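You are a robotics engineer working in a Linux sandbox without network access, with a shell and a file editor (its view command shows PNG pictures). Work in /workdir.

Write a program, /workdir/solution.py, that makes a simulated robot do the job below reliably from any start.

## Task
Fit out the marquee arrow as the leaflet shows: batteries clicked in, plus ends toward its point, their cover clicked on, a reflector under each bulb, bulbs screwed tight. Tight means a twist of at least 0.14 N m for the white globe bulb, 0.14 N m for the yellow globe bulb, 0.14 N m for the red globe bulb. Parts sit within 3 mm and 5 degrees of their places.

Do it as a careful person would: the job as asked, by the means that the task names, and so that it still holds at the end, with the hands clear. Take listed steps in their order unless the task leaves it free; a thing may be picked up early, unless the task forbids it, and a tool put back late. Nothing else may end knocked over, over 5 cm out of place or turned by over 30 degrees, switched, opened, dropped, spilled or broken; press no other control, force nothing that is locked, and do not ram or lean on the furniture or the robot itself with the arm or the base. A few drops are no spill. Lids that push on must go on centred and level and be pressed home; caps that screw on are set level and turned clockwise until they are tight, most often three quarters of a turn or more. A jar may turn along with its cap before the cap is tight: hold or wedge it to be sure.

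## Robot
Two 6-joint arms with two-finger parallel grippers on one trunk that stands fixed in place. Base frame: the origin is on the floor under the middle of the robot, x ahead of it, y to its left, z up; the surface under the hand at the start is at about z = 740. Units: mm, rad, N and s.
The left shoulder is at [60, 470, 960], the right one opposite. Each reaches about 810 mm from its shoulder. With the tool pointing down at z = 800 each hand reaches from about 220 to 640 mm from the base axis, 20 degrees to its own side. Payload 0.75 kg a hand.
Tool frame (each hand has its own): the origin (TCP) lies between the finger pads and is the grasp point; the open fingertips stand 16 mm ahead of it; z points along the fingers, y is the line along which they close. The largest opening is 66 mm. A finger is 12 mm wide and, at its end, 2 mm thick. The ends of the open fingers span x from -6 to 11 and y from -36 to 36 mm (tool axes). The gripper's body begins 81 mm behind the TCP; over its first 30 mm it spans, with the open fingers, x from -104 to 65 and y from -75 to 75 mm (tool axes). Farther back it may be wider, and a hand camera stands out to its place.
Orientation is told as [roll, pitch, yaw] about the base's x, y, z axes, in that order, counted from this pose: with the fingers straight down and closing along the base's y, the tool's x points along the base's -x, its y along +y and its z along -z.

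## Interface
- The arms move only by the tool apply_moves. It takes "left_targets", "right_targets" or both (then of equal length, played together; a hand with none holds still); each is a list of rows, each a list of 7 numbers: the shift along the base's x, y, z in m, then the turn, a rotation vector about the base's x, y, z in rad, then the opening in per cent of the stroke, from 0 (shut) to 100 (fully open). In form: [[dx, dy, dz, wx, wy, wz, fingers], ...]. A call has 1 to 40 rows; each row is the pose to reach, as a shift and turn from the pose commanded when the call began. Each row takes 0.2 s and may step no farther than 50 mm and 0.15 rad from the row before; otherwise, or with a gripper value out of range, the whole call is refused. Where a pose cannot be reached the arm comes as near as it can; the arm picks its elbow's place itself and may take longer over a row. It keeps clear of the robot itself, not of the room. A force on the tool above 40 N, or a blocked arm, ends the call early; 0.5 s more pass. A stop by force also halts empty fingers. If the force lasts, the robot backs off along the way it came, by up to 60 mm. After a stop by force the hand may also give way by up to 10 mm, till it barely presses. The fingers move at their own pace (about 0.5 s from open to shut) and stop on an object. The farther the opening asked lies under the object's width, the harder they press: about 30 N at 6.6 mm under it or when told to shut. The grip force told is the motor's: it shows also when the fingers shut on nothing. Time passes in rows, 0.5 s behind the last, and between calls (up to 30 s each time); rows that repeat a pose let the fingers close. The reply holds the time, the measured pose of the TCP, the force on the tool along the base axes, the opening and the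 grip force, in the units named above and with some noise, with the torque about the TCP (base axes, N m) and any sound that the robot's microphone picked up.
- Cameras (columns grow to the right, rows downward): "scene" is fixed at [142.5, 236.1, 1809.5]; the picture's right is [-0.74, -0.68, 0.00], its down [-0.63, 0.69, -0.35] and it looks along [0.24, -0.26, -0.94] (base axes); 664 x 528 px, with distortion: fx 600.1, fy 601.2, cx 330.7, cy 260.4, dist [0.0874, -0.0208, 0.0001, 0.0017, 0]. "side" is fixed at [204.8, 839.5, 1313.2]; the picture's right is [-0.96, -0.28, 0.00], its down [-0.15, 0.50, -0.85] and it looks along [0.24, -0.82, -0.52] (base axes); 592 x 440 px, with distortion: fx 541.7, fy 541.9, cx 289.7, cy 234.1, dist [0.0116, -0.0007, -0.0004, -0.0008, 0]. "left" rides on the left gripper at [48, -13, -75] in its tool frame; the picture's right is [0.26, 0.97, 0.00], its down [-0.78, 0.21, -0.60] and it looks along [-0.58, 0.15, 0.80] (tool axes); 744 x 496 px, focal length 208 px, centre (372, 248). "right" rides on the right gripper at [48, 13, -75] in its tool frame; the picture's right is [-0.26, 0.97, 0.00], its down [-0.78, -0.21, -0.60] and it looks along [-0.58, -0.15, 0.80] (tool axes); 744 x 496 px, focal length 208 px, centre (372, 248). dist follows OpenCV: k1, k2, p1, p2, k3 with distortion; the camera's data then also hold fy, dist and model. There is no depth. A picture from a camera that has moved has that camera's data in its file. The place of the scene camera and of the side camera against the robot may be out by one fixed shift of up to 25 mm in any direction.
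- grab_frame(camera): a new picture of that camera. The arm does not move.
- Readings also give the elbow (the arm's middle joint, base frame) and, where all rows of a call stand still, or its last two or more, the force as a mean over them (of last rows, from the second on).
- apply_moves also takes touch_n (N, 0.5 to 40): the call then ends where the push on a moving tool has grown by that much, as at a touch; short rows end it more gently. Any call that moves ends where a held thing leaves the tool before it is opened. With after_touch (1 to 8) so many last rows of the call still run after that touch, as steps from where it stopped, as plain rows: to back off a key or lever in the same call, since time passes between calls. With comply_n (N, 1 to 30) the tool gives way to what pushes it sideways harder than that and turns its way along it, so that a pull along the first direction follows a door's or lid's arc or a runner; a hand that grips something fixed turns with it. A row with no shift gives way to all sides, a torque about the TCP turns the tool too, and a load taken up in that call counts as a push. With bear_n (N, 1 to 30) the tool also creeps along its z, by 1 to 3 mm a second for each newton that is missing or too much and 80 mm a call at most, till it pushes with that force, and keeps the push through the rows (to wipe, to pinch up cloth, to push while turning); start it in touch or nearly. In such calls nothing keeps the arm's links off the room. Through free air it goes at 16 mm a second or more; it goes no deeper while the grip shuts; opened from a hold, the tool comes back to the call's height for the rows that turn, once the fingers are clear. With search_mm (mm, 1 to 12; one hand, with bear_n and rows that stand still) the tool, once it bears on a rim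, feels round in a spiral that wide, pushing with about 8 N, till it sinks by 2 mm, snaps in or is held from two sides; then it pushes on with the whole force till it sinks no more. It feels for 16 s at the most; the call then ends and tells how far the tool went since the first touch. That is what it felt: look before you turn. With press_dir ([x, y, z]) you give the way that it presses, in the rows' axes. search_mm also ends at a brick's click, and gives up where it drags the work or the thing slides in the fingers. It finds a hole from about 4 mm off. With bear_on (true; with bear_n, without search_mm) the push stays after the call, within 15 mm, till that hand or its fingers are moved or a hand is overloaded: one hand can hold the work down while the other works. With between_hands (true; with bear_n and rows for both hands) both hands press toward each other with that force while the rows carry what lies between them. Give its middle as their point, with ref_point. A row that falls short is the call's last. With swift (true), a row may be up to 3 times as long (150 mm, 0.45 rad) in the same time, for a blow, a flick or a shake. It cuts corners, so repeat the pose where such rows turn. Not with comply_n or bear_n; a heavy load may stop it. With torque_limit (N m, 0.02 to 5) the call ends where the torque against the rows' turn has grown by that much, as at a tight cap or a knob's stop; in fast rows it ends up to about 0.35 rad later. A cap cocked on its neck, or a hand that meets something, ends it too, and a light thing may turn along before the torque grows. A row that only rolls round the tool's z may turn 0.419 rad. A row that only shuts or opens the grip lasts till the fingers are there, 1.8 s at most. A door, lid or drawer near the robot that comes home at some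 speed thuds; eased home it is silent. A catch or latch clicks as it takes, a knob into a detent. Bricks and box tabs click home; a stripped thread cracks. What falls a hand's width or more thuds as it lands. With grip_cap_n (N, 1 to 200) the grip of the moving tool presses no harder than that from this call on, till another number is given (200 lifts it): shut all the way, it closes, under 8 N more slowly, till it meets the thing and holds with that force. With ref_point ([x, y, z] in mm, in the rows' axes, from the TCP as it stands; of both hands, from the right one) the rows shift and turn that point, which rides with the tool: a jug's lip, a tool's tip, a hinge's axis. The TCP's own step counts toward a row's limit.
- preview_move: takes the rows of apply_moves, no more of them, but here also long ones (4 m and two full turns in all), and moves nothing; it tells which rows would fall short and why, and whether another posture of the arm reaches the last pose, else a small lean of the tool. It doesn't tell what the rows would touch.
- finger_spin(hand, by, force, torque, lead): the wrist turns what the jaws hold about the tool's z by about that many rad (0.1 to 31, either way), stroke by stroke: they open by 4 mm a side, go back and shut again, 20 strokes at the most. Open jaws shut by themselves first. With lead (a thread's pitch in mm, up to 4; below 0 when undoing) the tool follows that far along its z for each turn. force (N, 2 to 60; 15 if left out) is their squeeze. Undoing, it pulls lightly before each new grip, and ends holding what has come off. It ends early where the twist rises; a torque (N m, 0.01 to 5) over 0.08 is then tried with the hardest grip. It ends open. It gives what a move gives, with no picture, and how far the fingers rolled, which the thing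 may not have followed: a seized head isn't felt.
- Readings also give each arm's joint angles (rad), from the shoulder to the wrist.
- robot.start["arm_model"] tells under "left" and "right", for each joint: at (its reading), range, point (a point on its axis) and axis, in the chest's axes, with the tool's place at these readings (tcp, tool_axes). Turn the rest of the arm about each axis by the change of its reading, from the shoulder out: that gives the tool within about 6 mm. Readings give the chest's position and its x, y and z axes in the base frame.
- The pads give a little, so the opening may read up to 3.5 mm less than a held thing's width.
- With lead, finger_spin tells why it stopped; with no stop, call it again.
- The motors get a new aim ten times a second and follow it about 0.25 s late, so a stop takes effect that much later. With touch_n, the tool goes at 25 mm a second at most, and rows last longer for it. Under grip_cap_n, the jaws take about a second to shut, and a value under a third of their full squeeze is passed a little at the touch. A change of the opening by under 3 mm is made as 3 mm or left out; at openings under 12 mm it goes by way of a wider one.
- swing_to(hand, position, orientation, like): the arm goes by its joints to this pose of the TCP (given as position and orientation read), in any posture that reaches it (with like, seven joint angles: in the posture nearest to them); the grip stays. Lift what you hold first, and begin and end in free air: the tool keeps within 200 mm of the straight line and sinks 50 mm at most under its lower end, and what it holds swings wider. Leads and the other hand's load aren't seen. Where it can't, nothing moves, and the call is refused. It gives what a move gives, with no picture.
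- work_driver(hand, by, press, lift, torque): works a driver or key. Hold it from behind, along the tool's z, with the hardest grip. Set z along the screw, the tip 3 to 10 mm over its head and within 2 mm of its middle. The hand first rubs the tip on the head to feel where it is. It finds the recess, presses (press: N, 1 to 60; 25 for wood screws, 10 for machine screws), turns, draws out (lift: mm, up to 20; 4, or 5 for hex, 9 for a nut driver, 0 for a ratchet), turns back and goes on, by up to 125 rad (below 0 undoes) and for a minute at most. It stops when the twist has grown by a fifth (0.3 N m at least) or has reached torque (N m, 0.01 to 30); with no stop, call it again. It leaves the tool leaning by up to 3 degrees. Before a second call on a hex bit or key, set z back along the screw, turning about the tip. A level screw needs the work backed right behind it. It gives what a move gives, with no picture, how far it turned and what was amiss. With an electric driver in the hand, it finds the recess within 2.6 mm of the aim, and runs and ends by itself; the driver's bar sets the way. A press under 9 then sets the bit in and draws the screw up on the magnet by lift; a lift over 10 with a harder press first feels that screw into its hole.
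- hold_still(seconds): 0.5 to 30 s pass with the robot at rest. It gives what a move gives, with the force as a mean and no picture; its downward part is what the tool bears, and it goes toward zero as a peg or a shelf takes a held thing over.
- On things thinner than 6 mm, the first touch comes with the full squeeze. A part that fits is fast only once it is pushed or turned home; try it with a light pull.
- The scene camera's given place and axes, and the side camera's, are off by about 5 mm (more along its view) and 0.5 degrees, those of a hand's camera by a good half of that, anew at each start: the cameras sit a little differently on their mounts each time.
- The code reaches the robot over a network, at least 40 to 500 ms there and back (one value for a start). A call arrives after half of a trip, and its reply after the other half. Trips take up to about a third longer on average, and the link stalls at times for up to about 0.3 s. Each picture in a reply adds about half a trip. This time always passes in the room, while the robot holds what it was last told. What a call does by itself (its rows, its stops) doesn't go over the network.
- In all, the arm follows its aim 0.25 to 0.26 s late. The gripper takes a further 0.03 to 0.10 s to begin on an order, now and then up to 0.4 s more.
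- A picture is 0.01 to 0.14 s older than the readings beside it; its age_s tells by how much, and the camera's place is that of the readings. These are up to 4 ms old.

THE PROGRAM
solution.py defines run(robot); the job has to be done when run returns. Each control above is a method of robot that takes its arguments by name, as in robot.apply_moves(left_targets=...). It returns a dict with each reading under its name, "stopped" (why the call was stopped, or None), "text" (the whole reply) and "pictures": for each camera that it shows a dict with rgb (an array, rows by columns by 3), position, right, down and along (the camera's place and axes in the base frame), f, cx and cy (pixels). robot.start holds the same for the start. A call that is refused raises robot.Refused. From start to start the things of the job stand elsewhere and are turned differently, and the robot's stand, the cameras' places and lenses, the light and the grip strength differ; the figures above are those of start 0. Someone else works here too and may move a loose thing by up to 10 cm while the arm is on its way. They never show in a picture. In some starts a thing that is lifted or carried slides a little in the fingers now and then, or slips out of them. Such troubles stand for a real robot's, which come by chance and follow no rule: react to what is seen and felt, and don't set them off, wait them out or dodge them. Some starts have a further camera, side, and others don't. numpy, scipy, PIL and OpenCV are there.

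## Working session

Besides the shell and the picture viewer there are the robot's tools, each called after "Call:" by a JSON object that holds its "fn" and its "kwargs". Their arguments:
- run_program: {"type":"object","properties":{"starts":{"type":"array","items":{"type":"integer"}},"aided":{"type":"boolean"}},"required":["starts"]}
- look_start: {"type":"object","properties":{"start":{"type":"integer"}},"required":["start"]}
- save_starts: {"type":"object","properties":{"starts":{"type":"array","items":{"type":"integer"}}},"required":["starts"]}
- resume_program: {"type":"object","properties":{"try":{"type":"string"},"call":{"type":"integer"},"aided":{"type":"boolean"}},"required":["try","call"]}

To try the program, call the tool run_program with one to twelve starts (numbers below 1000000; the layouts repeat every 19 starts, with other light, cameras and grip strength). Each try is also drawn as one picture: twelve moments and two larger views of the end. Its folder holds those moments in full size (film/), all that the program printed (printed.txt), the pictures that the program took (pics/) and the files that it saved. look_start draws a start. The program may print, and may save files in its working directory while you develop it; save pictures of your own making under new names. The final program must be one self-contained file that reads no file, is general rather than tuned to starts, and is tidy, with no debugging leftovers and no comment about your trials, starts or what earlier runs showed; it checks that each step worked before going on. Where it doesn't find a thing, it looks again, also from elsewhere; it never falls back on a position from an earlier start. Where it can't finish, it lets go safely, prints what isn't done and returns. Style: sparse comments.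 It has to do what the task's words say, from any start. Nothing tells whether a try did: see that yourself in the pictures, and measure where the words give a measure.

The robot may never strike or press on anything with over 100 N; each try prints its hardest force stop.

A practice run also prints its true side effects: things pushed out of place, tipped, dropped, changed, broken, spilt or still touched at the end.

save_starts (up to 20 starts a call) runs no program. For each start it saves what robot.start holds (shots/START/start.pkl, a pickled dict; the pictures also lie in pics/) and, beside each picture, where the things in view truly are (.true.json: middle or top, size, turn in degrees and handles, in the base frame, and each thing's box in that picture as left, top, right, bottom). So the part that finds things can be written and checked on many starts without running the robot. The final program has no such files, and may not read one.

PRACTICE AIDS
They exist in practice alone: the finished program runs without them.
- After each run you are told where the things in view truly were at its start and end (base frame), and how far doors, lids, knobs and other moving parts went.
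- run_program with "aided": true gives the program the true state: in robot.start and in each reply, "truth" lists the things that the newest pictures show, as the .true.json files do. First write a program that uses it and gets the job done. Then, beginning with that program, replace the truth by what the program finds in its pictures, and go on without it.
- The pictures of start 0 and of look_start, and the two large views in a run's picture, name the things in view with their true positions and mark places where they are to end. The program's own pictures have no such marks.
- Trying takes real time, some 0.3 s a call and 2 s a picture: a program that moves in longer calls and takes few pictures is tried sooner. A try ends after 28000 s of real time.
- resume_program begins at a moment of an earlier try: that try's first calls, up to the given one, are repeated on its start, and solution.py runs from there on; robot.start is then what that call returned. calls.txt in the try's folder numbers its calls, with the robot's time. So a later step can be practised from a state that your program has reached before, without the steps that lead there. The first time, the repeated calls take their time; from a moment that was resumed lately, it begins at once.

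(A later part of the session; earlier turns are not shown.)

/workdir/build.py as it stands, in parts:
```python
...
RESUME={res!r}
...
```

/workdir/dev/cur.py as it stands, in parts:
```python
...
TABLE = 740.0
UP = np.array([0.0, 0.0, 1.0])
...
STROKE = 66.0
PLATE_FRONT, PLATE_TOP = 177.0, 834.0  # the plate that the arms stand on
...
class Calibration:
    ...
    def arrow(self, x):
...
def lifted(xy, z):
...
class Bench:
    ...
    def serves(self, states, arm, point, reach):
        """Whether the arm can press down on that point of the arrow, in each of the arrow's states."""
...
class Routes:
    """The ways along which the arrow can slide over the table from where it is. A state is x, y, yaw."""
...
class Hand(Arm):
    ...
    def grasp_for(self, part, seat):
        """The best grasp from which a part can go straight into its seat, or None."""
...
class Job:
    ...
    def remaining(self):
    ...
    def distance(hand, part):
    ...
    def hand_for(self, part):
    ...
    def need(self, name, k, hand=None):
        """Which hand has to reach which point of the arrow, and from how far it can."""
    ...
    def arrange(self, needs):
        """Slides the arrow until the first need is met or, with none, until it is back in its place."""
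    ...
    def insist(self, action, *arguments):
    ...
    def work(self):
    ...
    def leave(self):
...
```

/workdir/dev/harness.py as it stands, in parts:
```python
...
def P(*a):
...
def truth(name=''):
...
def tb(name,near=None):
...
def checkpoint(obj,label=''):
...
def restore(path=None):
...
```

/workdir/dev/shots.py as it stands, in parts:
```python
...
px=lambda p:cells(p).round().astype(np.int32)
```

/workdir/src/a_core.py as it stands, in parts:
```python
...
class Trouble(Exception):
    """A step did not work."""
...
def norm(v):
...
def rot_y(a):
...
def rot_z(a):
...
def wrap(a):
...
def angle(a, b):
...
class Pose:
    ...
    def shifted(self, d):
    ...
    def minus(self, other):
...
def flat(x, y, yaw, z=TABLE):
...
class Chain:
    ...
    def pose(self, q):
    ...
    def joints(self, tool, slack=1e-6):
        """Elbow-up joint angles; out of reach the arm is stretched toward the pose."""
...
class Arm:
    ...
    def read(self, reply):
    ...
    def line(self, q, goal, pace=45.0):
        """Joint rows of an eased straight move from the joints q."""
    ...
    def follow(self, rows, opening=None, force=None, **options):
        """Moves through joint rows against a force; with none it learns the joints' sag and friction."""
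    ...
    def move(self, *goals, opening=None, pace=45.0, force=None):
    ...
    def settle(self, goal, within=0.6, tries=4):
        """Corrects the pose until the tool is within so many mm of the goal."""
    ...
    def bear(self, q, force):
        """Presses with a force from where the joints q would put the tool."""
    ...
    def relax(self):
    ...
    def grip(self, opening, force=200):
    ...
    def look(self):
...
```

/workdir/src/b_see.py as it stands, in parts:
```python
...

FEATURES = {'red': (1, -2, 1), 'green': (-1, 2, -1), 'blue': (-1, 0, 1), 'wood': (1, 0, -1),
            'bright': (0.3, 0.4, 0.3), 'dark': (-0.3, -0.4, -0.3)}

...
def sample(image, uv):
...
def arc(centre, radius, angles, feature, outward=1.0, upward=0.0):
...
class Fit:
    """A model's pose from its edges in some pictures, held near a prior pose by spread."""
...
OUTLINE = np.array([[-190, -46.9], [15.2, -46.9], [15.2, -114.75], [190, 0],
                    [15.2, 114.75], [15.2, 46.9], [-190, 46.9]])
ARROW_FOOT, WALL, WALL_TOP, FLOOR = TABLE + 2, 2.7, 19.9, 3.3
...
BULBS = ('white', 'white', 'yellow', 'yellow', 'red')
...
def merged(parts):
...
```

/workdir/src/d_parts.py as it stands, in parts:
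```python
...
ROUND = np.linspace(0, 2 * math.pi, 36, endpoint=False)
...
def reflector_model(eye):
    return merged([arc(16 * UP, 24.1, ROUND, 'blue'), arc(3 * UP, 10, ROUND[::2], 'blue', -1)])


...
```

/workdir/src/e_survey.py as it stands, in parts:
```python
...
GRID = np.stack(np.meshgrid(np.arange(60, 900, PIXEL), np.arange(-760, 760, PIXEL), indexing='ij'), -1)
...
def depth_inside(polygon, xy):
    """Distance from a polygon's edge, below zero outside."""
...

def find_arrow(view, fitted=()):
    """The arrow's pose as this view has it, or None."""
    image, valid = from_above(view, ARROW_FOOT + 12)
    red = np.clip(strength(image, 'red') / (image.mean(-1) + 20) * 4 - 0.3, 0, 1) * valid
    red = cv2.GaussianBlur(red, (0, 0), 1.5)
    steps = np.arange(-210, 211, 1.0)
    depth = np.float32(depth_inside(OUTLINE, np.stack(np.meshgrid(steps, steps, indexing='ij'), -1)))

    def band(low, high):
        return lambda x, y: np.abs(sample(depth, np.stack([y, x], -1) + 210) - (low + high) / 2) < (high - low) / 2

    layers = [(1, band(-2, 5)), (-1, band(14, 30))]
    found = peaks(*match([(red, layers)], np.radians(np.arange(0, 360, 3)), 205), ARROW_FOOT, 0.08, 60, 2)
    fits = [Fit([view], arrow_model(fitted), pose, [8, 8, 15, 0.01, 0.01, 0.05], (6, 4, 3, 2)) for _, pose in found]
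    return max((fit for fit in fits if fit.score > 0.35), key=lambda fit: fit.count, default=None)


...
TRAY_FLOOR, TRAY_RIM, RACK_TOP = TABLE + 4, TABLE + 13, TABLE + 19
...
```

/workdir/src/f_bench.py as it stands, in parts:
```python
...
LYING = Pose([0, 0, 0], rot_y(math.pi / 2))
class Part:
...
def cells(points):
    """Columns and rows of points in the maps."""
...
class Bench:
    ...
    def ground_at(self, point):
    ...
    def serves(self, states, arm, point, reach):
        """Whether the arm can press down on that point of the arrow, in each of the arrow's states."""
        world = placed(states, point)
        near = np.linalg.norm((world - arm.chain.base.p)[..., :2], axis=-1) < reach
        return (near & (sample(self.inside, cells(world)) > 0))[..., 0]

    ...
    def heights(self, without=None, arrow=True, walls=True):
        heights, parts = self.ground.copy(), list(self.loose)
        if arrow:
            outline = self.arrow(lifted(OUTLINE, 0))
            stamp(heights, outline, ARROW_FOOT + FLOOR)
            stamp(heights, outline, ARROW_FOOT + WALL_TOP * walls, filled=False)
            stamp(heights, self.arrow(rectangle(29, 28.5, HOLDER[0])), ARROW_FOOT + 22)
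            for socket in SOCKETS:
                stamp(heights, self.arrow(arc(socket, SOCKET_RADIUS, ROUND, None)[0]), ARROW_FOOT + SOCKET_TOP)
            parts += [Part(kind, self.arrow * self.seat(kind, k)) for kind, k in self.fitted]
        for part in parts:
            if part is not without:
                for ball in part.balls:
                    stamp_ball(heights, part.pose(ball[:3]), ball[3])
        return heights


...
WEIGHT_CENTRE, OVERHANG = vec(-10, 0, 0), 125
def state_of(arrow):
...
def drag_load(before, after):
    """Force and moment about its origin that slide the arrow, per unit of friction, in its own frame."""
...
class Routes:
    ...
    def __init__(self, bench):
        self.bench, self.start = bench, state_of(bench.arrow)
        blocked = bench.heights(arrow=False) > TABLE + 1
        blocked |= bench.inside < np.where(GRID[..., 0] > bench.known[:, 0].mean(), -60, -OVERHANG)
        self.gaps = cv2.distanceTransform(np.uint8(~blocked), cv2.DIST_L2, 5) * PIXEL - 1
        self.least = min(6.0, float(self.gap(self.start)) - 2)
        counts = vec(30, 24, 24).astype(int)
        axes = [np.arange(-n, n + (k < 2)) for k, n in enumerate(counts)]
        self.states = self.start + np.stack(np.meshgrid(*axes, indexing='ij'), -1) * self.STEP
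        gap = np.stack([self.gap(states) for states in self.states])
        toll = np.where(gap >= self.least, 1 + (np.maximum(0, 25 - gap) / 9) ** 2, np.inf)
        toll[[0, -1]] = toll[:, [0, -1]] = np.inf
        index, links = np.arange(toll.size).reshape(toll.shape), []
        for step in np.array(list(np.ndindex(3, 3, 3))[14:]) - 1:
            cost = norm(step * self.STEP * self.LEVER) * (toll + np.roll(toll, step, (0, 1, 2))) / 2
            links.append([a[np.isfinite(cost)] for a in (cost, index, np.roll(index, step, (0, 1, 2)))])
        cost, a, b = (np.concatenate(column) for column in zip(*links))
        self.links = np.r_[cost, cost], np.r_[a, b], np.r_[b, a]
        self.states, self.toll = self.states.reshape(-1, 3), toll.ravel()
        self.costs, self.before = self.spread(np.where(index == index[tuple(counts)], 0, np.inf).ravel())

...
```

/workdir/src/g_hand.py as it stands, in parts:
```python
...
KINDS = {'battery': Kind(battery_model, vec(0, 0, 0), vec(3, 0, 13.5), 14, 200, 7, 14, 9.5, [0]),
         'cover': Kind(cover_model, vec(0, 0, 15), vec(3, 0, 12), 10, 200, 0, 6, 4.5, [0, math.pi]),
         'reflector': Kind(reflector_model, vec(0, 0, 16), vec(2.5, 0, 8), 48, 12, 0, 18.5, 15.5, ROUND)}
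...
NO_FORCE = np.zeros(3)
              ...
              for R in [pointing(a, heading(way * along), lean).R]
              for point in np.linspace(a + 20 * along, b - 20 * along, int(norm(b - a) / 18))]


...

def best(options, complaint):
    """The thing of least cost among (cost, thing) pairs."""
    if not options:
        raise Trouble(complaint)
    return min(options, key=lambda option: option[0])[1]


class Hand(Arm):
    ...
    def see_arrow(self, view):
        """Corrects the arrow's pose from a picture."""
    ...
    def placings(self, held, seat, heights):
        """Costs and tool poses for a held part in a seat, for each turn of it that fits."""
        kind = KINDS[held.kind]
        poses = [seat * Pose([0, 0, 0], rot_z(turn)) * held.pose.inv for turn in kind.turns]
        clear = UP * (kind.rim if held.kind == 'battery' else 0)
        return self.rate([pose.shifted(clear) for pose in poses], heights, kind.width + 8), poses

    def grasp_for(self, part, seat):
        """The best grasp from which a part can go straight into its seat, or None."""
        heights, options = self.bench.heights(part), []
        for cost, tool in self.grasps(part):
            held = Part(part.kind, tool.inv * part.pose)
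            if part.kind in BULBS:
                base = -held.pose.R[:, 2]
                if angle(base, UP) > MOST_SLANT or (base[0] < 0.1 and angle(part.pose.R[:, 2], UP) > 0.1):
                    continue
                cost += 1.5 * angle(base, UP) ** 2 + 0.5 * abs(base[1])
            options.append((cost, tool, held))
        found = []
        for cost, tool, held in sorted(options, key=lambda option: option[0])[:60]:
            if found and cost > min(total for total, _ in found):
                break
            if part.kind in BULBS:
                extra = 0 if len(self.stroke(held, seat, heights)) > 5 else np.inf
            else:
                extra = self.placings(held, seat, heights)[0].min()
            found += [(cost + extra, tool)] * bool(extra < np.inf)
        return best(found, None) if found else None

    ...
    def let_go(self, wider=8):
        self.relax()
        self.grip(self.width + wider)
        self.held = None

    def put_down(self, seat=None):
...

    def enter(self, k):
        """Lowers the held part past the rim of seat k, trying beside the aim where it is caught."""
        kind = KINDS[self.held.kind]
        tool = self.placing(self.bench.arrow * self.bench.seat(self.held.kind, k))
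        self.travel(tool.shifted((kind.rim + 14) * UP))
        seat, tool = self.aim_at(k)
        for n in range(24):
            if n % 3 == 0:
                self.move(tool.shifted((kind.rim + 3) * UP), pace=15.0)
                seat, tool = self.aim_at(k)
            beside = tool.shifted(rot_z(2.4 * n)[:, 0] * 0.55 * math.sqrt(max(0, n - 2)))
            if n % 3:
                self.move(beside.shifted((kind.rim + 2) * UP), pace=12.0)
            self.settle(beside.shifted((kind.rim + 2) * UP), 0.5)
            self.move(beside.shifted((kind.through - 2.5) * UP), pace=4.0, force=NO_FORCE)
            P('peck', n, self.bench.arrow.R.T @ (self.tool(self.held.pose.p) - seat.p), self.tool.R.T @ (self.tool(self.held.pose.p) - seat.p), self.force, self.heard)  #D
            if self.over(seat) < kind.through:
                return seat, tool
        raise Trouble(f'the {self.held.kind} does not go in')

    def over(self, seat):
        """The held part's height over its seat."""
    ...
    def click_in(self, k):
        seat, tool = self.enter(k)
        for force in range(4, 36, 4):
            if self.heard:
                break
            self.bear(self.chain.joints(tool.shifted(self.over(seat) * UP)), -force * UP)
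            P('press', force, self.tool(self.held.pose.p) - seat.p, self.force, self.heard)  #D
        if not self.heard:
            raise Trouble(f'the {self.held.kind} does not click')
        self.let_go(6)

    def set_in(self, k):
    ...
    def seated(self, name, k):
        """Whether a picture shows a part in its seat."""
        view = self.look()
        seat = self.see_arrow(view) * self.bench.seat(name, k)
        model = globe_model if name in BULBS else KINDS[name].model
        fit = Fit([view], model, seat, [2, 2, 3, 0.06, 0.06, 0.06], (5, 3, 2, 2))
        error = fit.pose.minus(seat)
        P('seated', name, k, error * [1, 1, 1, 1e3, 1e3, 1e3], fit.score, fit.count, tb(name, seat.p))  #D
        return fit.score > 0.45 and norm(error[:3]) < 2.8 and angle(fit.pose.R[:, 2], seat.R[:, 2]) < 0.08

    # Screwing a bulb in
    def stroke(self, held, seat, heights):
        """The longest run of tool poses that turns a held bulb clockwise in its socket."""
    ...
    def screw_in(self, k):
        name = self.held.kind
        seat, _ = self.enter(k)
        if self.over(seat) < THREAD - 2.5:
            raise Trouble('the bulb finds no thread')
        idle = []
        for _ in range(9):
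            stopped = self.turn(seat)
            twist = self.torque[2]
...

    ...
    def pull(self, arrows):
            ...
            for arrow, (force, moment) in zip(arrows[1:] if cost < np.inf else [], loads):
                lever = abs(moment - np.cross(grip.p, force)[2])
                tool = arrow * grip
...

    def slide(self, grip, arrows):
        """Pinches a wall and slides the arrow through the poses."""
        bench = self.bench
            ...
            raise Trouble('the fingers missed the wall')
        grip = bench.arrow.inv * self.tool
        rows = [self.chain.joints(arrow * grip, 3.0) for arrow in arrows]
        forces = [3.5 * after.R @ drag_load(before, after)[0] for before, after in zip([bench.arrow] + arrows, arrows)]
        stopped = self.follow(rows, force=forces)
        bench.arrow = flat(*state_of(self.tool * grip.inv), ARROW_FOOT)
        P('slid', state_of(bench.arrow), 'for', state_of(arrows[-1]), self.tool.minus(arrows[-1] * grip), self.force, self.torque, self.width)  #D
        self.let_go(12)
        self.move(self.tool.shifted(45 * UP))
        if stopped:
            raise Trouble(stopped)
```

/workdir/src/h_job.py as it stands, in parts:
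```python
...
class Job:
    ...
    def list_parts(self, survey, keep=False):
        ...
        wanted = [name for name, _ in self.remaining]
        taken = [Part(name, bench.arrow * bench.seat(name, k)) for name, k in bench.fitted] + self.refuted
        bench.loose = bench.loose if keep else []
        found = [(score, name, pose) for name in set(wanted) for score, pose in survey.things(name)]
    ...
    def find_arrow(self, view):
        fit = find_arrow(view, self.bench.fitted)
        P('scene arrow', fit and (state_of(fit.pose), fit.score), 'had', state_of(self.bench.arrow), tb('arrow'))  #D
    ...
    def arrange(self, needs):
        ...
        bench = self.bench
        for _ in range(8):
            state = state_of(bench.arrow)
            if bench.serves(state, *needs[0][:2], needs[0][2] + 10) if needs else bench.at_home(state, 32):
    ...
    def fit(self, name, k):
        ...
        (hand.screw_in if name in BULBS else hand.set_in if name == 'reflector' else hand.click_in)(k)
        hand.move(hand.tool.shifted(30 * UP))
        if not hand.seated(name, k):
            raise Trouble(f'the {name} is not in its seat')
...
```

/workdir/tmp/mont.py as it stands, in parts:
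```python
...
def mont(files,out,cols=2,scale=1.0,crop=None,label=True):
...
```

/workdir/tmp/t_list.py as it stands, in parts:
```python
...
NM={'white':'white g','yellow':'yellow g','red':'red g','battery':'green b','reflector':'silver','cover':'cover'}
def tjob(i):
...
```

```bash
cd /workdir; python3 - <<'E'
import re
def sub(f,a,b,n=1):
    s=open(f).read(); assert s.count(a)>=1,(f,a); open(f,'w').write(s.replace(a,b) if n==0 else s.replace(a,b,n))
B,D,E_,F,G,H=['src/'+x for x in('b_see.py','d_parts.py','e_survey.py','f_bench.py','g_hand.py','h_job.py')]
sub(B,"""'blue': (-1, 0, 1), 'wood': (1, 0, -1),
            'bright'""","""'wood': (1, 0, -1), 'silver': (-1.1, 0.1, 1.2), 'sheen': (-0.8, 0.3, 1.1),
            'bright'""")
sub(D,"""    return merged([arc(16 * UP, 24.1, ROUND, 'blue'), arc(3 * UP, 10, ROUND[::2], 'blue', -1)])
""","""    return [arc(16 * UP, 24.1, ROUND, 'silver'), arc(3 * UP, 10, ROUND[::2], 'sheen', -1)]


def seated_reflector_model(eye):
    \"\"\"Round its socket, a reflector mirrors it and looks dark within its rim.\"\"\"
    return [arc(16 * UP, 24.1, ROUND, 'sheen'), arc(16 * UP, 22.4, ROUND, 'dark')]
""")
sub(E_,"def find_arrow(view, fitted=()):","def find_arrow(view, fitted=(), spread=(8, 8, 15, 0.01, 0.01, 0.05)):")
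sub(E_,"pose, [8, 8, 15, 0.01, 0.01, 0.05], (6, 4, 3, 2))","pose, spread, (6, 4, 3, 2))")
sub(H,"find_arrow(view, self.bench.fitted)","find_arrow(view, self.bench.fitted, (8, 8, 0.3, 0.001, 0.001, 0.05))")
sub(F,"""        return (near & (sample(self.inside, cells(world)) > 0))[..., 0]""","""        return (near & (world[..., 0] > PLATE_FRONT + 78) & (sample(self.inside, cells(world)) > 0))[..., 0]""")
sub(F,"""        blocked = bench.heights(arrow=False) > TABLE + 1
""","""        blocked = (bench.heights(arrow=False) > TABLE + 1) | (GRID[..., 0] < PLATE_FRONT - 10)
""")
sub(G,"clear = UP * (kind.rim if held.kind == 'battery' else 0)","clear = UP * (kind.rim + 6) * (held.kind == 'battery')")
sub(G,"""        found = []
        for cost, tool, held in sorted(options, key=lambda option: option[0])[:60]:
            if found and cost > min(total for total, _ in found):
                break
            if part.kind in BULBS:
                extra = 0 if len(self.stroke(held, seat, heights)) > 5 else np.inf
            else:
                extra = self.placings(held, seat, heights)[0].min()
            found += [(cost + extra, tool)] * bool(extra < np.inf)
""","""        found, holds = [], set()
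        for cost, tool, held in sorted(options, key=lambda option: option[0]):
            if found and cost > min(total for total, _ in found):
                break
            hold = tuple((held.pose.R[:, 2] * 12).round())
            if hold in holds:
                continue
            holds.add(hold)
            if part.kind in BULBS:
                extra = 0 if len(self.stroke(held, seat, heights)) > 5 else np.inf
            else:
                extra = self.placings(held, seat, heights)[0].min()
            found += [(cost + extra, tool)] * bool(extra < np.inf)
""")
sub(G,"""        self.relax()
        self.grip(self.width + wider)
        self.held = None
""","""        opening, self.held = min(self.width + wider, STROKE), None
        self.relax()
        for _ in range(3):
            self.grip(opening)
            if self.width > opening - 2:
                return
        raise Trouble('the fingers do not open')
""")
# enter as a generator
sub(G,'''    def enter(self, k):
        """Lowers the held part past the rim of seat k, trying beside the aim where it is caught."""''','''    def entries(self, k):
        """Lowers the held part at seat k, again and again round the aim; yields whenever it gets past the rim."""''')
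sub(G,"""            self.settle(beside.shifted((kind.rim + 2) * UP), 0.5)""","""            self.settle(beside.shifted((kind.rim + 2) * UP), 0.6, 3)""")
sub(G,"""                return seat, tool
        raise Trouble(f'the {self.held.kind} does not go in')""","""                yield seat, beside
        raise Trouble(f'the {self.held.kind} does not go in')""")
sub(G,"""        seat, tool = self.enter(k)
        for force in range(4, 36, 4):
            if self.heard:
                break
            self.bear(self.chain.joints(tool.shifted(self.over(seat) * UP)), -force * UP)
            P('press', force, self.tool(self.held.pose.p) - seat.p, self.force, self.heard)  #D
        if not self.heard:
            raise Trouble(f'the {self.held.kind} does not click')
        self.let_go(6)
""","""        for seat, tool in self.entries(k):
            for force in range(4, 32, 4):
                if not self.heard:
                    self.bear(self.chain.joints(tool.shifted(self.over(seat) * UP)), -force * UP)
                    P('press', force, self.tool(self.held.pose.p) - seat.p, self.force, self.heard)  #D
            if self.heard:
                return self.let_go(6)
            self.relax()
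""")
sub(G,"""        seat, tool = self.enter(k)
        self.move(self.tool.shifted((0.5""","""        seat, _ = next(self.entries(k))
        self.move(self.tool.shifted((0.5""")
sub(G,"seat, _ = self.enter(k)","seat, _ = next(self.entries(k))")
sub(G,"10, 200, 0, 6, 4.5,","10, 200, 0, 7, 6.8,")
sub(G,'''        """Whether a picture shows a part in its seat."""
        view = self.look()
        seat = self.see_arrow(view) * self.bench.seat(name, k)
        model = globe_model if name in BULBS else KINDS[name].model
        fit = Fit([view], model, seat, [2, 2, 3, 0.06, 0.06, 0.06], (5, 3, 2, 2))
        error = fit.pose.minus(seat)
        P('seated', name, k, error * [1, 1, 1, 1e3, 1e3, 1e3], fit.score, fit.count, tb(name, seat.p))  #D
        return fit.score > 0.45 and norm(error[:3]) < 2.8 and angle(fit.pose.R[:, 2], seat.R[:, 2]) < 0.08
''','''        """Rises, and tells whether one of some pictures shows a part in its seat."""
        model = globe_model if name in BULBS else seated_reflector_model if name == 'reflector' else KINDS[name].model
        for rise, turn in ((30, 0), (10, 0.6), (10, 0.6)):
            turn *= np.sign(self.q[5])
            self.move(Pose(self.tool.p + rise * UP, self.tool.R @ rot_z(-turn)))
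            view = self.look()
            seat = self.see_arrow(view) * self.bench.seat(name, k)
            fit = Fit([view], model, seat, [2, 2, 3, 0.06, 0.06, 0.06], (5, 3, 2, 2))
            error = fit.pose.minus(seat)
            P('seated', name, k, error * [1, 1, 1, 1e3, 1e3, 1e3], fit.score, fit.count, tb(name, seat.p))  #D
            if fit.score > 0.42 and norm(error[:3]) < 2.8 and angle(fit.pose.R[:, 2], seat.R[:, 2]) < 0.08:
                return True
        return False
''')
sub(H,"""        hand.move(hand.tool.shifted(30 * UP))
        if not hand.seated""","""        if not hand.seated""")
# lifting drags
sub(G,"""              for point in np.linspace(a + 20 * along, b - 20 * along, int(norm(b - a) / 18))]
""","""              for point in np.linspace(a + 20 * along, b - 20 * along, int(norm(b - a) / 14))]
""")
sub(G,"""def best(options""","""def central(grip):
    \"\"\"Whether a wall grip is near enough to the arrow's middle to take most of its weight.\"\"\"
    return norm((grip.p - WEIGHT_CENTRE)[:2]) < 75


def best(options""")
sub(G,"lever = abs(moment - np.cross(grip.p, force)[2])","lever = 0 if central(grip) else abs(moment - np.cross(grip.p, force)[2])")
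sub(G,'''        """Pinches a wall and slides the arrow through the poses."""''','''        """Pinches a wall and slides the arrow through the poses; near its middle, the wall is raised a little."""''')
sub(G,"""        grip = bench.arrow.inv * self.tool
        rows = [self.chain.joints(arrow * grip, 3.0) for arrow in arrows]
        forces = [3.5 * after.R @ drag_load(before, after)[0] for before, after in zip([bench.arrow] + arrows, arrows)]
        stopped = self.follow(rows, force=forces)
        bench.arrow = flat(*state_of(self.tool * grip.inv), ARROW_FOOT)
        P('slid', state_of(bench.arrow), 'for', state_of(arrows[-1]), self.tool.minus(arrows[-1] * grip), self.force, self.torque, self.width)  #D
        self.let_go(12)
""","""        grip = bench.arrow.inv * self.tool
        rise, weight, drag = (7, self.raise_by(7), 1.2) if central(grip) else (0, -1.5, 3.5)
        rows = [self.chain.joints(arrow * grip.shifted(rise * UP), 3.0) for arrow in arrows]
        forces = [drag * after.R @ drag_load(before, after)[0] + weight * UP for before, after in zip([bench.arrow] + arrows, arrows)]
        stopped = self.follow(rows, force=forces)
        P('slid', weight, self.tool.minus(arrows[-1] * grip), self.force, self.torque, self.width)  #D
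        bench.arrow = flat(*state_of(self.tool * grip.inv), ARROW_FOOT)
        if rise:
            self.move(bench.arrow * grip, pace=4.0, force=NO_FORCE)
        self.let_go(12)
""")
sub(G,"""    def slide(self""",'''    def raise_by(self, rise):
        """Lifts a load by so many mm; tells the force that it takes."""
        goal, weight = self.tool.shifted(rise * UP), 5.0
        for _ in range(4):
            self.move(goal, pace=6.0, force=weight * UP)
            short = (goal.p - self.tool.p)[2]
            P('raise', weight, short, self.force)  #D
            if abs(short) < 2:
                break
            weight += short / 2.5
        return weight

    def slide(self''')
sub(H,"for _ in range(8):\n            state","for _ in range(12):\n            state")
E
python3 build.py -; ls tmp/*.py | tr '\n' ' '; cat tmp/t_route*.py | head -60
```

```text
tmp/a.py tmp/lay.py tmp/lay2.py tmp/m1.py tmp/mont.py tmp/q.py tmp/q2.py tmp/t_list.py tmp/t_refl.py tmp/tr.py cat: 'tmp/t_route*.py': No such file or directory
```

```bash
cd /workdir; cat > tmp/t_route.py <<'E'
from t_list import *
import sys
def sim(i):
    J=tjob(i);B=J.bench;log=[]
    J.park=lambda but=None:None;J.find_arrow=lambda v:None;J.scene=lambda:None
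    for h in J.hands:
        h.park=lambda:None
        def slide(grip,arrows,h=h):
            d=state_of(arrows[-1])-state_of(B.arrow);B.arrow=arrows[-1];log.append('%s%s(%.0f,%.0f°)'%(h.name[0],'^' if central(grip) else '',norm(d[:2]),np.degrees(wrap(d[2]))))
        h.slide=slide
    t=time.time()
    try:
        for name,k in STEPS:
            ps=[p for p in B.loose if p.kind==name]
            part=min(ps,key=lambda p:J.distance(J.hand_for(p),p)) if ps else None
            hand=J.hand_for(part) if part else None
            J.arrange([J.need(name,k,hand)]+[J.need(*s) for s in J.remaining[1:]])
            g=part and hand.grasp_for(part,B.arrow*B.seat(name,k))
            log.append(name[0].upper()+('' if g else '?' if not part else '!'))
            if part: B.loose.remove(part)
            B.fitted.add((name,k))
        J.arrange([])
    except Trouble as e: log.append('FAIL '+str(e))
    print(i,' '.join(log),'%.0fs'%(time.time()-t),flush=True)
for i in map(int,sys.argv[1:]): sim(i)
E
(./py tmp/t_route.py 0 1 2 3 4 5 6 7 8 9 > tmp/r1.txt 2>&1 &  ./py tmp/t_route.py 10 11 12 13 14 15 16 17 18 > tmp/r2.txt 2>&1; wait); cat tmp/r1.txt tmp/r2.txt
```

```text
0 l^(103,112°) B B B C R R R R R l^(136,-75°) R Y Y W W l(122,-38°) 4s
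1 B B B l^(51,83°) C R R R R R l^(64,-38°) R Y Y W W l(94,-45°) 5s
2 l^(206,60°) B B B C R R r^(103,-60°) R R R R Y Y W W! r(92,0°) 6s
3 B B B l^(72,90°) C R R R R? R? l^(85,-60°) R Y Y W W! l(63,-30°) 4s
4 B B B l^(76,38°) C R R R l^(64,-22°) R R R Y Y? W W l^(92,-9°) r^(30,0°) 6s
5 B B B l^(95,30°) C R R R? R? l^(50,-22°) R? R Y Y W W l(110,-7°) 5s
6 B B B? l^(81,97°) C R R R R R r^(99,-52°) R! Y Y W W l(123,-28°) l(32,-15°) 6s
7 B B B l^(41,75°) C! R R R R R l^(58,-38°) R Y Y W W l(78,-38°) 5s
8 r^(143,52°) B B B C R R r^(86,-60°) R R R R Y Y W W r^(61,7°) 5s
9 r^(94,-82°) B B B C R R R r^(89,113°) R R r^(28,22°) R Y Y W W r^(95,-52°) 6s
10 l^(64,45°) B B B r^(10,45°) C R l^(94,-105°) R R R R R Y l^(67,0°) Y W l^(61,97°) W l(108,-82°) 8s
11 l^(117,22°) B B B l^(36,-75°) C R R l^(92,30°) R R R R r^(42,7°) Y Y W W r(122,15°) 8s
12 B B B l^(32,97°) C R R R R R l^(99,-52°) R Y Y W W l(103,-45°) 5s
13 r^(150,0°) B B B C R r^(128,-97°) R R R R R r^(100,82°) Y Y W W r(71,15°) 7s
14 FAIL the arrow cannot be slid into reach 1s
15 l(134,37°) B B B l^(81,-67°) C R R r^(45,7°) R R R R r^(28,7°) Y Y W W r(112,15°) 8s
16 B B B l^(86,67°) C R R R l^(85,-90°) R R R Y Y? l^(76,75°) W W? l(106,-52°) 6s
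17 B B B l^(106,-112°) C R R R R R R! Y Y W W r^(51,47°) l^(50,60°) 5s
18 B B B r^(117,83°) C R R R R R l^(71,-52°) R Y Y W W r^(45,-30°) 5s
```

```bash
cd /workdir; cat > tmp/t_map.py <<'E'
from t_list import *
def mapim(B,arrows=(),R=None):
    h=B.heights(arrow=False);im=cv2.cvtColor(np.uint8(np.clip((h-TABLE)*4+60*(B.inside>0)+30,0,255)),cv2.COLOR_GRAY2BGR)
    for a,c in [(B.arrow,(0,0,255))]+[(a,(0,255,0)) for a in arrows]: cv2.polylines(im,[px(a(lifted(OUTLINE,0)))],True,c,1)
    for y in (470,-470): cv2.circle(im,tuple(px(vec(60,y)).tolist()),287,(255,200,0),1)
    cv2.line(im,(0,58),(760,58),(0,255,255))
    return im[::-1,::-1].copy()
if __name__=='__main__':
    ims=[]
    for i in (14,7):
        J=tjob(i);B=J.bench;ims.append(mapim(B))
        R=Routes(B)
        for s in STEPS[:5]:
            h,p,r=J.need(*s);g=B.serves(R.states,h,p,r);print(i,s,g.sum(),(g&np.isfinite(R.costs)).sum(),np.isfinite(R.costs).sum(),R.least)
        print([(p.kind,p.pose.p.round()) for p in B.loose if p.kind=='cover'])
    mont(ims,'tmp/a.png',2)
E
./py tmp/t_map.py
```

```text
14 ('battery', 0) 28338 0 37 6.0
14 ('battery', 1) 28292 0 37 6.0
14 ('battery', 2) 28295 0 37 6.0
14 ('cover', 0) 31818 0 37 6.0
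14 ('reflector', 0) 43978 0 37 6.0
[('cover', array([591.,  11., 740.]))]
7 ('battery', 0) 34392 2803 6166 6.0
7 ('battery', 1) 34367 2805 6166 6.0
7 ('battery', 2) 34374 2772 6166 6.0
7 ('cover', 0) 28014 2020 6166 6.0
7 ('reflector', 0) 46932 5952 6166 6.0
[('cover', array([ 358., -230.,  744.]))]
```

View /workdir/tmp/a.png

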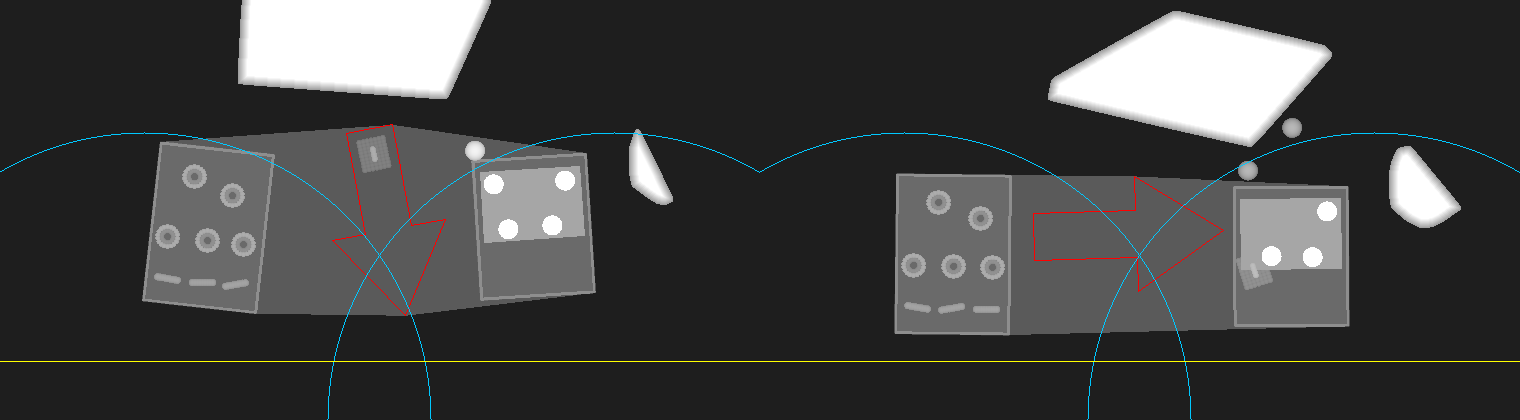

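View /workdir/shots/14/pics/000_scene.png

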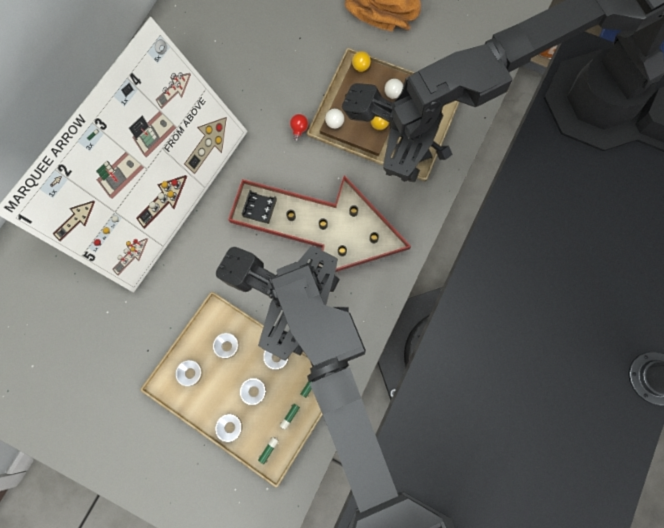

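```bash
cd /workdir; cat > sub.py <<'E'
def sub(f,a,b,n=1):
    s=open(f).read(); assert s.count(a)>=1,(f,a); open(f,'w').write(s.replace(a,b) if n==0 else s.replace(a,b,n))
A,B,C,D,E,F,G,H=['src/'+x for x in('a_core.py','b_see.py','c_cal.py','d_parts.py','e_survey.py','f_bench.py','g_hand.py','h_job.py')]
E
python3 - <<'X'
from sub import *
sub(F,"""        heights, parts = self.ground.copy(), list(self.loose)
        if arrow:
            outline = self.arrow(lifted(OUTLINE, 0))
""","""        heights, outline = self.ground.copy(), self.arrow(lifted(OUTLINE, 0))
        parts = [part for part in self.loose if arrow or depth_inside(outline, part.pose.p) < 0]
        if arrow:
""")
sub(H,"""        taken = [Part(name, bench.arrow * bench.seat(name, k)) for name, k in bench.fitted] + self.refuted
""","""        lookalikes = bench.fitted | {('cover', 0)} if 'battery' in wanted else bench.fitted
        taken = [Part(name, bench.arrow * bench.seat(name, k)) for name, k in lookalikes] + self.refuted
""")
X
python3 build.py -; python3 - <<'X'
import re
s=open('/workdir/tmp/t_list.py').read()
s=s.replace("if __name__","""def truejob(i):
    J=tjob(i);B=J.bench;B.loose=[]
    for t in truth(i):
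        for k,n in NM.items():
            if n in t['name']:
                c=np.array(t['centre']);y=np.radians(t['yaw']);g=B.ground_at(c)
                if k in BULBS:
                    tl=np.radians(t['tilt']);ax=rot_z(y)@rot_y(tl)@UP
                    pose=Pose(c+9*ax,rot_z(y)@rot_y(tl))
                elif k=='battery': pose=flat(*c[:2],y,TRAY_FLOOR+7)*LYING
                else: pose=flat(*c[:2],y,TRAY_FLOOR)
                B.loose.append(Part(k,pose,pose.p+UP))
    return J
if __name__""",1)
open('/workdir/tmp/t_list.py','w').write(s)
X
sed -i 's/J=tjob(i);B=J.bench;log/J=truejob(i);B=J.bench;log/' tmp/t_route.py
(./py tmp/t_route.py 0 1 2 3 4 5 6 7 8 9 > tmp/r1.txt 2>&1 &  ./py tmp/t_route.py 10 11 12 13 14 15 16 17 18 > tmp/r2.txt 2>&1; wait); cat tmp/r1.txt tmp/r2.txt
```

```text
0 l^(103,112°) B B B C R R R R R l^(136,-75°) R Y Y W W! l(122,-38°) 4s
1 B B B l^(51,83°) C R R R R R l^(64,-38°) R! Y Y W W l(94,-45°) 5s
2 l^(206,60°) B B B C R R r^(103,-60°) R R R R Y Y W W r(92,0°) 5s
3 B B B l^(72,90°) C R R R R R l^(85,-60°) R Y Y W W l(63,-30°) 5s
4 B B B l^(76,38°) C R R R l^(64,-22°) R R R! Y Y W W! l^(92,-9°) r^(30,0°) 6s
5 B B B l^(95,30°) C R R R R l^(50,-22°) R R Y Y W! W l(110,-7°) 6s
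6 B B B l^(81,97°) C R R R R R r^(100,-52°) R Y Y W W! r^(87,-22°) l^(63,-22°) 5s
7 B B B l^(41,75°) C R R R R R l^(58,-38°) R! Y Y W W! l(78,-38°) 4s
8 r^(143,52°) B B B C R R r^(86,-60°) R R R R! Y Y W W r^(61,7°) 5s
9 r^(94,-82°) B B B C R R R r^(89,113°) R R r^(28,22°) R Y Y W W r^(95,-52°) 5s
10 l(57,38°) B B B l^(10,52°) C R l^(103,-105°) R R R R R Y l^(67,0°) Y W l^(61,97°) W! l(108,-82°) 8s
11 l^(117,22°) B B B l^(50,-67°) C R R l^(92,22°) R R R R! r^(42,7°) Y Y W W r(122,15°) 7s
12 B B B l^(32,97°) C R R R R R l^(99,-52°) R Y Y W W! l(103,-45°) 4s
13 r^(150,0°) B B B C R r^(128,-97°) R R R R R r^(100,82°) Y Y W W r(71,15°) 6s
14 l^(200,-67°) B B B C R R l^(166,45°) R R R R! Y Y W W r(61,22°) 5s
15 l(134,37°) B B B l^(81,-67°) C R R r^(45,7°) R R R R! r^(28,7°) Y Y W W r(112,15°) 7s
16 B B B l^(86,67°) C R R R l^(85,-90°) R R R! Y Y l^(76,75°) W W l(106,-52°) 6s
17 B B B l^(106,-112°) C R R R R R R Y Y W! W r^(51,47°) l^(50,60°) 4s
18 B B B r^(117,83°) C R R R R R l^(71,-52°) R Y Y W W r^(45,-30°) 4s
```

```bash
cd /workdir; cat > dev/j.py <<'E'
def main(robot):
    job = restore() if RESUME else Job(robot)
    stop = int(RESUME[2]) if len(RESUME) > 2 else 14
    if RESUME[:2] == ['016_start4', '572']: job.bench.fitted.add(('reflector', 4))
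    try:
        if stop < 14:
            for step in job.remaining[:stop]:
                checkpoint(job, step); job.insist(job.fit, *step)
            checkpoint(job, 'cut')
        else:
            job.work()
    except Trouble as t:
        P('GAVE UP', t, job.remaining)
    job.leave()
    P('time', job.hands[1].reply['time_s'], job.hands[0].reply['time_s'])
E
python3 build.py dev/j.py 016_start4 572 2
```

```text
(no output)
```

Call:
{"fn": "resume_program", "kwargs": {"try": "016_start4", "call": 572, "aided": true}}

```text
start 4: the program ran to its end; ended at 1237 s after 161 calls; force stops 0; side effects: none; picture: runs/022_start4/film.png
truly, at the start (base frame, mm): red marquee arrow middle [413.0, -20.0, 752.0], turned -90.0 degrees; silver reflector middle [366.0, 392.0, 752.0], turned 90.0 degrees; silver reflector middle [365.0, 314.0, 752.0], turned 90.0 degrees; silver reflector middle [365.0, 236.0, 752.0], turned 90.0 degrees; silver reflector middle [498.0, 343.0, 752.0], turned -150.0 degrees; silver reflector middle [460.0, 271.0, 752.0], turned 90.0 degrees; green battery middle [281.0, 384.0, 751.0], turned -90.0 degrees; green battery middle [280.0, 314.0, 751.0], turned 90.0 degrees; green battery middle [280.0, 244.0, 751.0], turned -90.0 degrees; battery cover middle [317.0, -327.0, 754.0], turned -80.0 degrees; white globe bulb middle [388.0, -395.0, 775.0], turned 90.0 degrees; white globe bulb middle [550.0, -263.0, 755.0], turned 94.0 degrees; yellow globe bulb middle [478.0, -429.0, 775.0], turned 90.0 degrees; yellow globe bulb middle [388.0, -315.0, 775.0], turned 90.0 degrees; red globe bulb middle [627.0, -331.0, 762.0], turned 160.0 degrees; bulb tray middle [388.0, -355.0, 749.0], turned -90.0 degrees
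truly, at the end (base frame, mm): red marquee arrow middle [315.0, -188.0, 764.0], turned -87.0 degrees; silver reflector middle [311.0, -119.0, 760.0], turned 33.0 degrees; silver reflector middle [314.0, -190.0, 764.0], turned -10.0 degrees; silver reflector middle [362.0, -241.0, 769.0], turned 83.0 degrees; silver reflector middle [320.0, -300.0, 770.0], turned -53.0 degrees; silver reflector middle [273.0, -246.0, 765.0], turned -8.0 degrees; green battery middle [308.0, -50.0, 760.0], turned -87.0 degrees; green battery middle [325.0, -49.0, 760.0], turned -88.0 degrees; green battery middle [290.0, -51.0, 759.0], turned -88.0 degrees; battery cover middle [307.0, -49.0, 772.0], turned 93.0 degrees; white globe bulb middle [388.0, -395.0, 775.0], turned 90.0 degrees; white globe bulb middle [550.0, -263.0, 755.0], turned 94.0 degrees; yellow globe bulb middle [478.0, -429.0, 775.0], turned 90.0 degrees; yellow globe bulb middle [388.0, -316.0, 775.0], turned 92.0 degrees; red globe bulb middle [319.0, -298.0, 803.0], turned -144.0 degrees; bulb tray middle [388.0, -355.0, 749.0], turned -90.0 degrees
Trying again: the rows must be a list of 1 to 40 entries
Trying again: the arrow is not where it was
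Trying again: the red is not where it was seen
Trying again: the red is not where it was seen
Trying again: the red is not where it was seen
Trying again: the red is not where it was seen
```

```bash
cd /workdir; W=200 ./trc 022_start4
```

```text
[572] checkpoint ('red', 4)
[574] scene arrow (array([372.5 , 20.3 , -0.43]), 0.5797872340425532) had [372.75 20.83 -0.44] TRUE [363, 21, 752] y-25 t0
[574] listed white [394. -395. 784.] 1 TRUE [388, -395, 775] y90 t0
[574] listed yellow [396. -314. 784.] 0.979 TRUE [388, -315, 775] y90 t0
[574] listed white [562. -267. 758.] 0.979 TRUE [550, -263, 755] y94 t69
[574] listed yellow [486. -425. 784.] 0.964 TRUE [478, -429, 775] y90 t0
[574] listed red [627. -332. 758.] 0.958 TRUE [627, -331, 762] y160 t112
[574] route [[372.5, 20.3, -0.43], [372.5, -29.7, -0.95]] left (array([-1.8 , 45.55, 25.]), 2.0000888986069337e-06) 11 11
[576] arrow [0.42 0.62 -0.1 -0.19 1.21 -6.89] 0.701 108
[579] pinch 2.8 [0.09 0.36 -1.16] TRUE [363, 21, 752] y-25 t0
[580] raise 5 5.66 [6. -8.6 -11.4]
[581] raise 7.26 4.09 [-0.1 1. -11.3]
[582] raise 8.9 3.46 [5.9 -8.9 -12.3]
[583] raise 10.3 2.56 [2.5 -6.7 -13.1]
[584] slid 11.3 [-0.28 -4.93 13.47 -0.02 -0.01 -0.] [-11.2 14. -5.5] [0.01 -0.32 0.16] 3.7
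[590] scene arrow (array([371.87, -32.52, -0.95]), 0.6143617021276596) had [372.37 -34.94 -0.96] TRUE [362, -33, 752] y-54 t0
[592] globe [633. -335.98 756.54] from [5.91 -3.89 -1.96] 0.806 29 TRUE [627, -331, 762] y160 t112
[594] globe [632.24 -335.87 757.71] from [-0.75 0.11 1.17] 0.819 59 TRUE [627, -331, 762] y160 t112
[594] axis [-0.65 -0.61 -0.46] 117.2 20.7
[594] grasp [631.69 -336.18 762.94] slant 0.15 axis in hand [0.94 -0.21 0.27] False
[598] near [0.02 0.06 -0.26] 0.784 40
[604] gripped 37.3 15.7 [-0.72 -0.74 -0.52]
[606] held [-1.89 -0.08 4.7] [0.95 -0.19 0.26] moved [-0.81 -0.34 0.07 -2.99 16.26 14.5] 0.829 34 False
[606] put down [322.81 -326.78 767.82] 0.645 [0.02 -0.93 0.36] 6 0.428
[613] globe [316.59 -326.11 760.39] from [-7.41 1.89 -2.66] 0.861 31 TRUE [306, -319, 759] y162 t69
[616] globe [316.12 -326.02 761.69] from [-0.47 0.09 1.29] 0.847 61 TRUE [306, -319, 759] y162 t69
[616] axis [-0.1 -0.94 0.33] 70.6 17.4
[616] grasp [316.13 -328.79 765.92] slant 0.58 axis in hand [-0.59 -0.09 -0.8] True
[619] near [0.43 -0.51 -0.92] 0.837 41
[625] gripped 36.6 14.9 [-0.69 1.21 -1.24]
[627] held [-0.21 0.34 3.76] [-0.59 -0.1 -0.8] moved [0.12 -0.36 0.46 -9.4 6.36 6.7] 0.833 30 False
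[630] held [-0.91 0.3 3.95] [-0.48 -0.12 -0.87] moved [-0.7 -0.03 0.19 -17.79 -126.78 11.49] 0.806 29 True
[630] arrow [0.69 1.75 0.41 -0.64 -2.29 1.29] 0.724 152
[632] held [-0.77 0.25 3.84] [-0.44 -0.13 -0.89] moved [0.15 -0.05 -0.1 -4.23 -47.72 3.84] 0.844 27 False
[632] arrow [-0.33 -1.03 0.18 -0.51 -2.18 0.44] 0.799 151
[636] peck 0 [-0.63 0.53 9.57] [-4.22 -2.06 -8.38] [-5.5 -5.2 2.] 
[638] turn 4.47 4.69 [-2.39 -3.46 4.4] [-14.2 -16. 8.3] [0.07 0.02 0.09] 35.6 
[645] arrow [-1.97 -1.59 -0.3 0.75 -0.51 -9.95] 0.607 162
[645] regrip [-0.12 -0.05 6.79] 0.778 28 TRUE [425, -126, 788] y161 t0
[653] turn 6 5.86 [0.29 -0.4 2.68] [-3.5 -1.5 5.5] [0.08 -0.07 0.09] 37 
[655] TROUBLE the rows must be a list of 1 to 40 entries
[655] checkpoint trouble
[658] scene arrow (array([369.98, -34.31, -0.96]), 0.6595744680851063) had [370.27 -33.38 -0.96] TRUE [361, -34, 752] y-55 t0
[658] listed white [396. -397. 784.] 1 TRUE [388, -395, 775] y90 t0
[658] listed yellow [396. -314. 784.] 0.983 TRUE [388, -315, 775] y90 t0
[658] listed white [562. -267. 758.] 0.98 TRUE [550, -263, 755] y94 t69
[658] listed yellow [486. -425. 784.] 0.961 TRUE [478, -429, 775] y90 t0
[658] listed red [437. -130. 758.] 0.957 TRUE [424, -126, 785] y-175 t0
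[660] globe [434.76 -125.55 792.96] from [-2.07 4.01 34.46] 0.833 30 TRUE [424, -126, 785] y-175 t0
[662] globe [434.59 -125.54 793.21] from [-0.17 0.01 0.26] 0.806 58 TRUE [424, -126, 785] y-175 t0
[662] axis [0.5 -0.39 0.77] 39.7 4.97
[665] globe [434.37 -125.31 793.46] from [-0.22 0.23 0.25] 0.824 89 TRUE [424, -126, 785] y-175 t0
[665] axis [0.12 0.27 0.96] 17.2 4.76
[667] globe [434.38 -125.32 793.47] from [0.01 -0.01 0.] 0.854 123 TRUE [424, -126, 785] y-175 t0
[667] axis [0.04 -0.42 0.9] 25.2 5.49
[667] grasp [434.38 -125.32 798.47] slant 2e-06 axis in hand [0. 0. -1.] True
[670] near [0.3 -0.29 -0.43] 0.806 29
[672] gripped 36.1 15.5 [-1.28 -0.74 -2.14]
[674] held [-2.18 -0.14 3.38] [0. -0. -1.] moved [-0.69 -0.14 0.52 0. -0.06 0.] 0.913 21 False
[677] held [-2.22 0.08 2.18] [0. -0. -1.] moved [-0.03 0.22 -1.2 0. -0.02 -0.] 0.913 21 False
[677] arrow [-0.96 -2.75 -0.36 -0.65 0.91 -16.71] 0.383 92
[677] TROUBLE the arrow is not where it was
[677] checkpoint trouble
[678] put down [323.31 -304.06 777.19] 0.733 [0.04 0.67 0.75] 6 1.49
[685] scene arrow (array([325.43, -197.25, -1.51]), 0.48936170212765956) had [369.98 -34.31 -0.96] TRUE [315, -188, 764] y-87 t4
[685] listed white [394. -395. 784.] 1 TRUE [388, -395, 775] y90 t0
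[685] listed yellow [486. -425. 784.] 0.96 TRUE [478, -429, 775] y90 t0
[685] listed white [564. -267. 758.] 0.96 TRUE [550, -263, 755] y94 t69
[685] listed yellow [396. -316. 784.] 0.96 TRUE [388, -316, 775] y92 t0
[685] listed red [328. -314. 762.] 0.93 TRUE [319, -298, 803] y-127 t4
[687] globe [325.77 -302.15 790.32] from [-2.25 11.99 27.82] 0.556 20 TRUE [319, -298, 803] y-127 t4
[689] globe [324.95 -302.62 790.85] from [-0.82 -0.47 0.53] 0.333 24 TRUE [319, -298, 803] y-144 t4
[689] TROUBLE the red is not where it was seen
[689] checkpoint trouble
[692] scene arrow (array([325.73, -197.18, -1.51]), 0.5372340425531915) had [325.43 -197.25 -1.51] TRUE [315, -188, 764] y-87 t4
[692] listed white [394. -395. 784.] 1 TRUE [388, -395, 775] y90 t0
[692] listed white [564. -267. 758.] 0.959 TRUE [550, -263, 755] y94 t69
[692] listed yellow [396. -316. 784.] 0.958 TRUE [388, -316, 775] y92 t0
[692] listed yellow [486. -425. 784.] 0.954 TRUE [478, -429, 775] y90 t0
[693] scene arrow (array([325.79, -197.06, -1.51]), 0.5585106382978723) had [325.73 -197.18 -1.51] TRUE [315, -188, 764] y-87 t4
[693] listed white [394. -395. 784.] 1 TRUE [388, -395, 775] y90 t0
[693] listed white [564. -267. 758.] 0.96 TRUE [550, -263, 755] y94 t69
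[693] listed yellow [396. -316. 784.] 0.956 TRUE [388, -316, 775] y92 t0
[693] listed yellow [486. -425. 784.] 0.952 TRUE [478, -429, 775] y90 t0
[700] listed red [227. -215. 758.] 0.786 TRUE [319, -298, 803] y-144 t4
[703] globe [246.86 -190.49 782.45] from [20.01 24.58 23.95] 0.267 8 TRUE [319, -298, 803] y-144 t4
[703] TROUBLE the red is not where it was seen
[703] checkpoint trouble
[706] scene arrow (array([325.74, -197.17, -1.51]), 0.5531914893617021) had [325.79 -197.06 -1.51] TRUE [315, -188, 764] y-87 t4
[706] listed white [394. -395. 784.] 1 TRUE [388, -395, 775] y90 t0
[706] listed yellow [396. -316. 784.] 0.963 TRUE [388, -316, 775] y92 t0
[706] listed white [564. -267. 758.] 0.958 TRUE [550, -263, 755] y94 t69
[706] listed yellow [486. -425. 784.] 0.955 TRUE [478, -429, 775] y90 t0
[707] scene arrow (array([325.83, -197.01, -1.51]), 0.5691489361702128) had [325.74 -197.17 -1.51] TRUE [315, -188, 764] y-87 t4
[707] listed white [394. -395. 784.] 1 TRUE [388, -395, 775] y90 t0
[707] listed yellow [396. -316. 784.] 0.962 TRUE [388, -316, 775] y92 t0
[707] listed white [564. -267. 758.] 0.959 TRUE [550, -263, 755] y94 t69
[707] listed yellow [486. -425. 784.] 0.956 TRUE [478, -429, 775] y90 t0
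[714] listed red [389. -209. 758.] 0.773 TRUE [319, -298, 803] y-144 t4
[717] globe [382.96 -183.89 787.95] from [-5.62 25.11 29.45] 0.25 7 TRUE [319, -298, 803] y-144 t4
[717] TROUBLE the red is not where it was seen
[717] checkpoint trouble
[720] scene arrow (array([325.83, -196.92, -1.51]), 0.5079787234042553) had [325.83 -197.01 -1.51] TRUE [315, -188, 764] y-87 t4
[720] listed white [394. -395. 784.] 1 TRUE [388, -395, 775] y90 t0
[720] listed white [564. -267. 758.] 0.96 TRUE [550, -263, 755] y94 t69
[720] listed yellow [396. -316. 784.] 0.956 TRUE [388, -316, 775] y92 t0
[720] listed yellow [486. -425. 784.] 0.955 TRUE [478, -429, 775] y90 t0
[721] scene arrow (array([325.84, -197.06, -1.51]), 0.5558510638297872) had [325.83 -196.92 -1.51] TRUE [315, -188, 764] y-87 t4
[721] listed white [394. -395. 784.] 1 TRUE [388, -395, 775] y90 t0
[721] listed white [564. -267. 758.] 0.959 TRUE [550, -263, 755] y94 t69
[721] listed yellow [396. -316. 784.] 0.958 TRUE [388, -316, 775] y92 t0
[721] listed yellow [486. -425. 784.] 0.948 TRUE [478, -429, 775] y90 t0
[728] listed red [263. -209. 758.] 0.745 TRUE [319, -298, 803] y-144 t4
[731] globe [285.41 -159.78 801.22] from [22.16 49.21 42.72] 0.361 13 TRUE [319, -298, 803] y-144 t4
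[731] TROUBLE the red is not where it was seen
[731] checkpoint trouble
[731] GAVE UP it failed six times [('red', 4), ('yellow', 3), ('yellow', 2), ('white', 1), ('white', 0)]
[732] time 1237.2 1229.7
[732] end; real 407 s cpu 33 s
```

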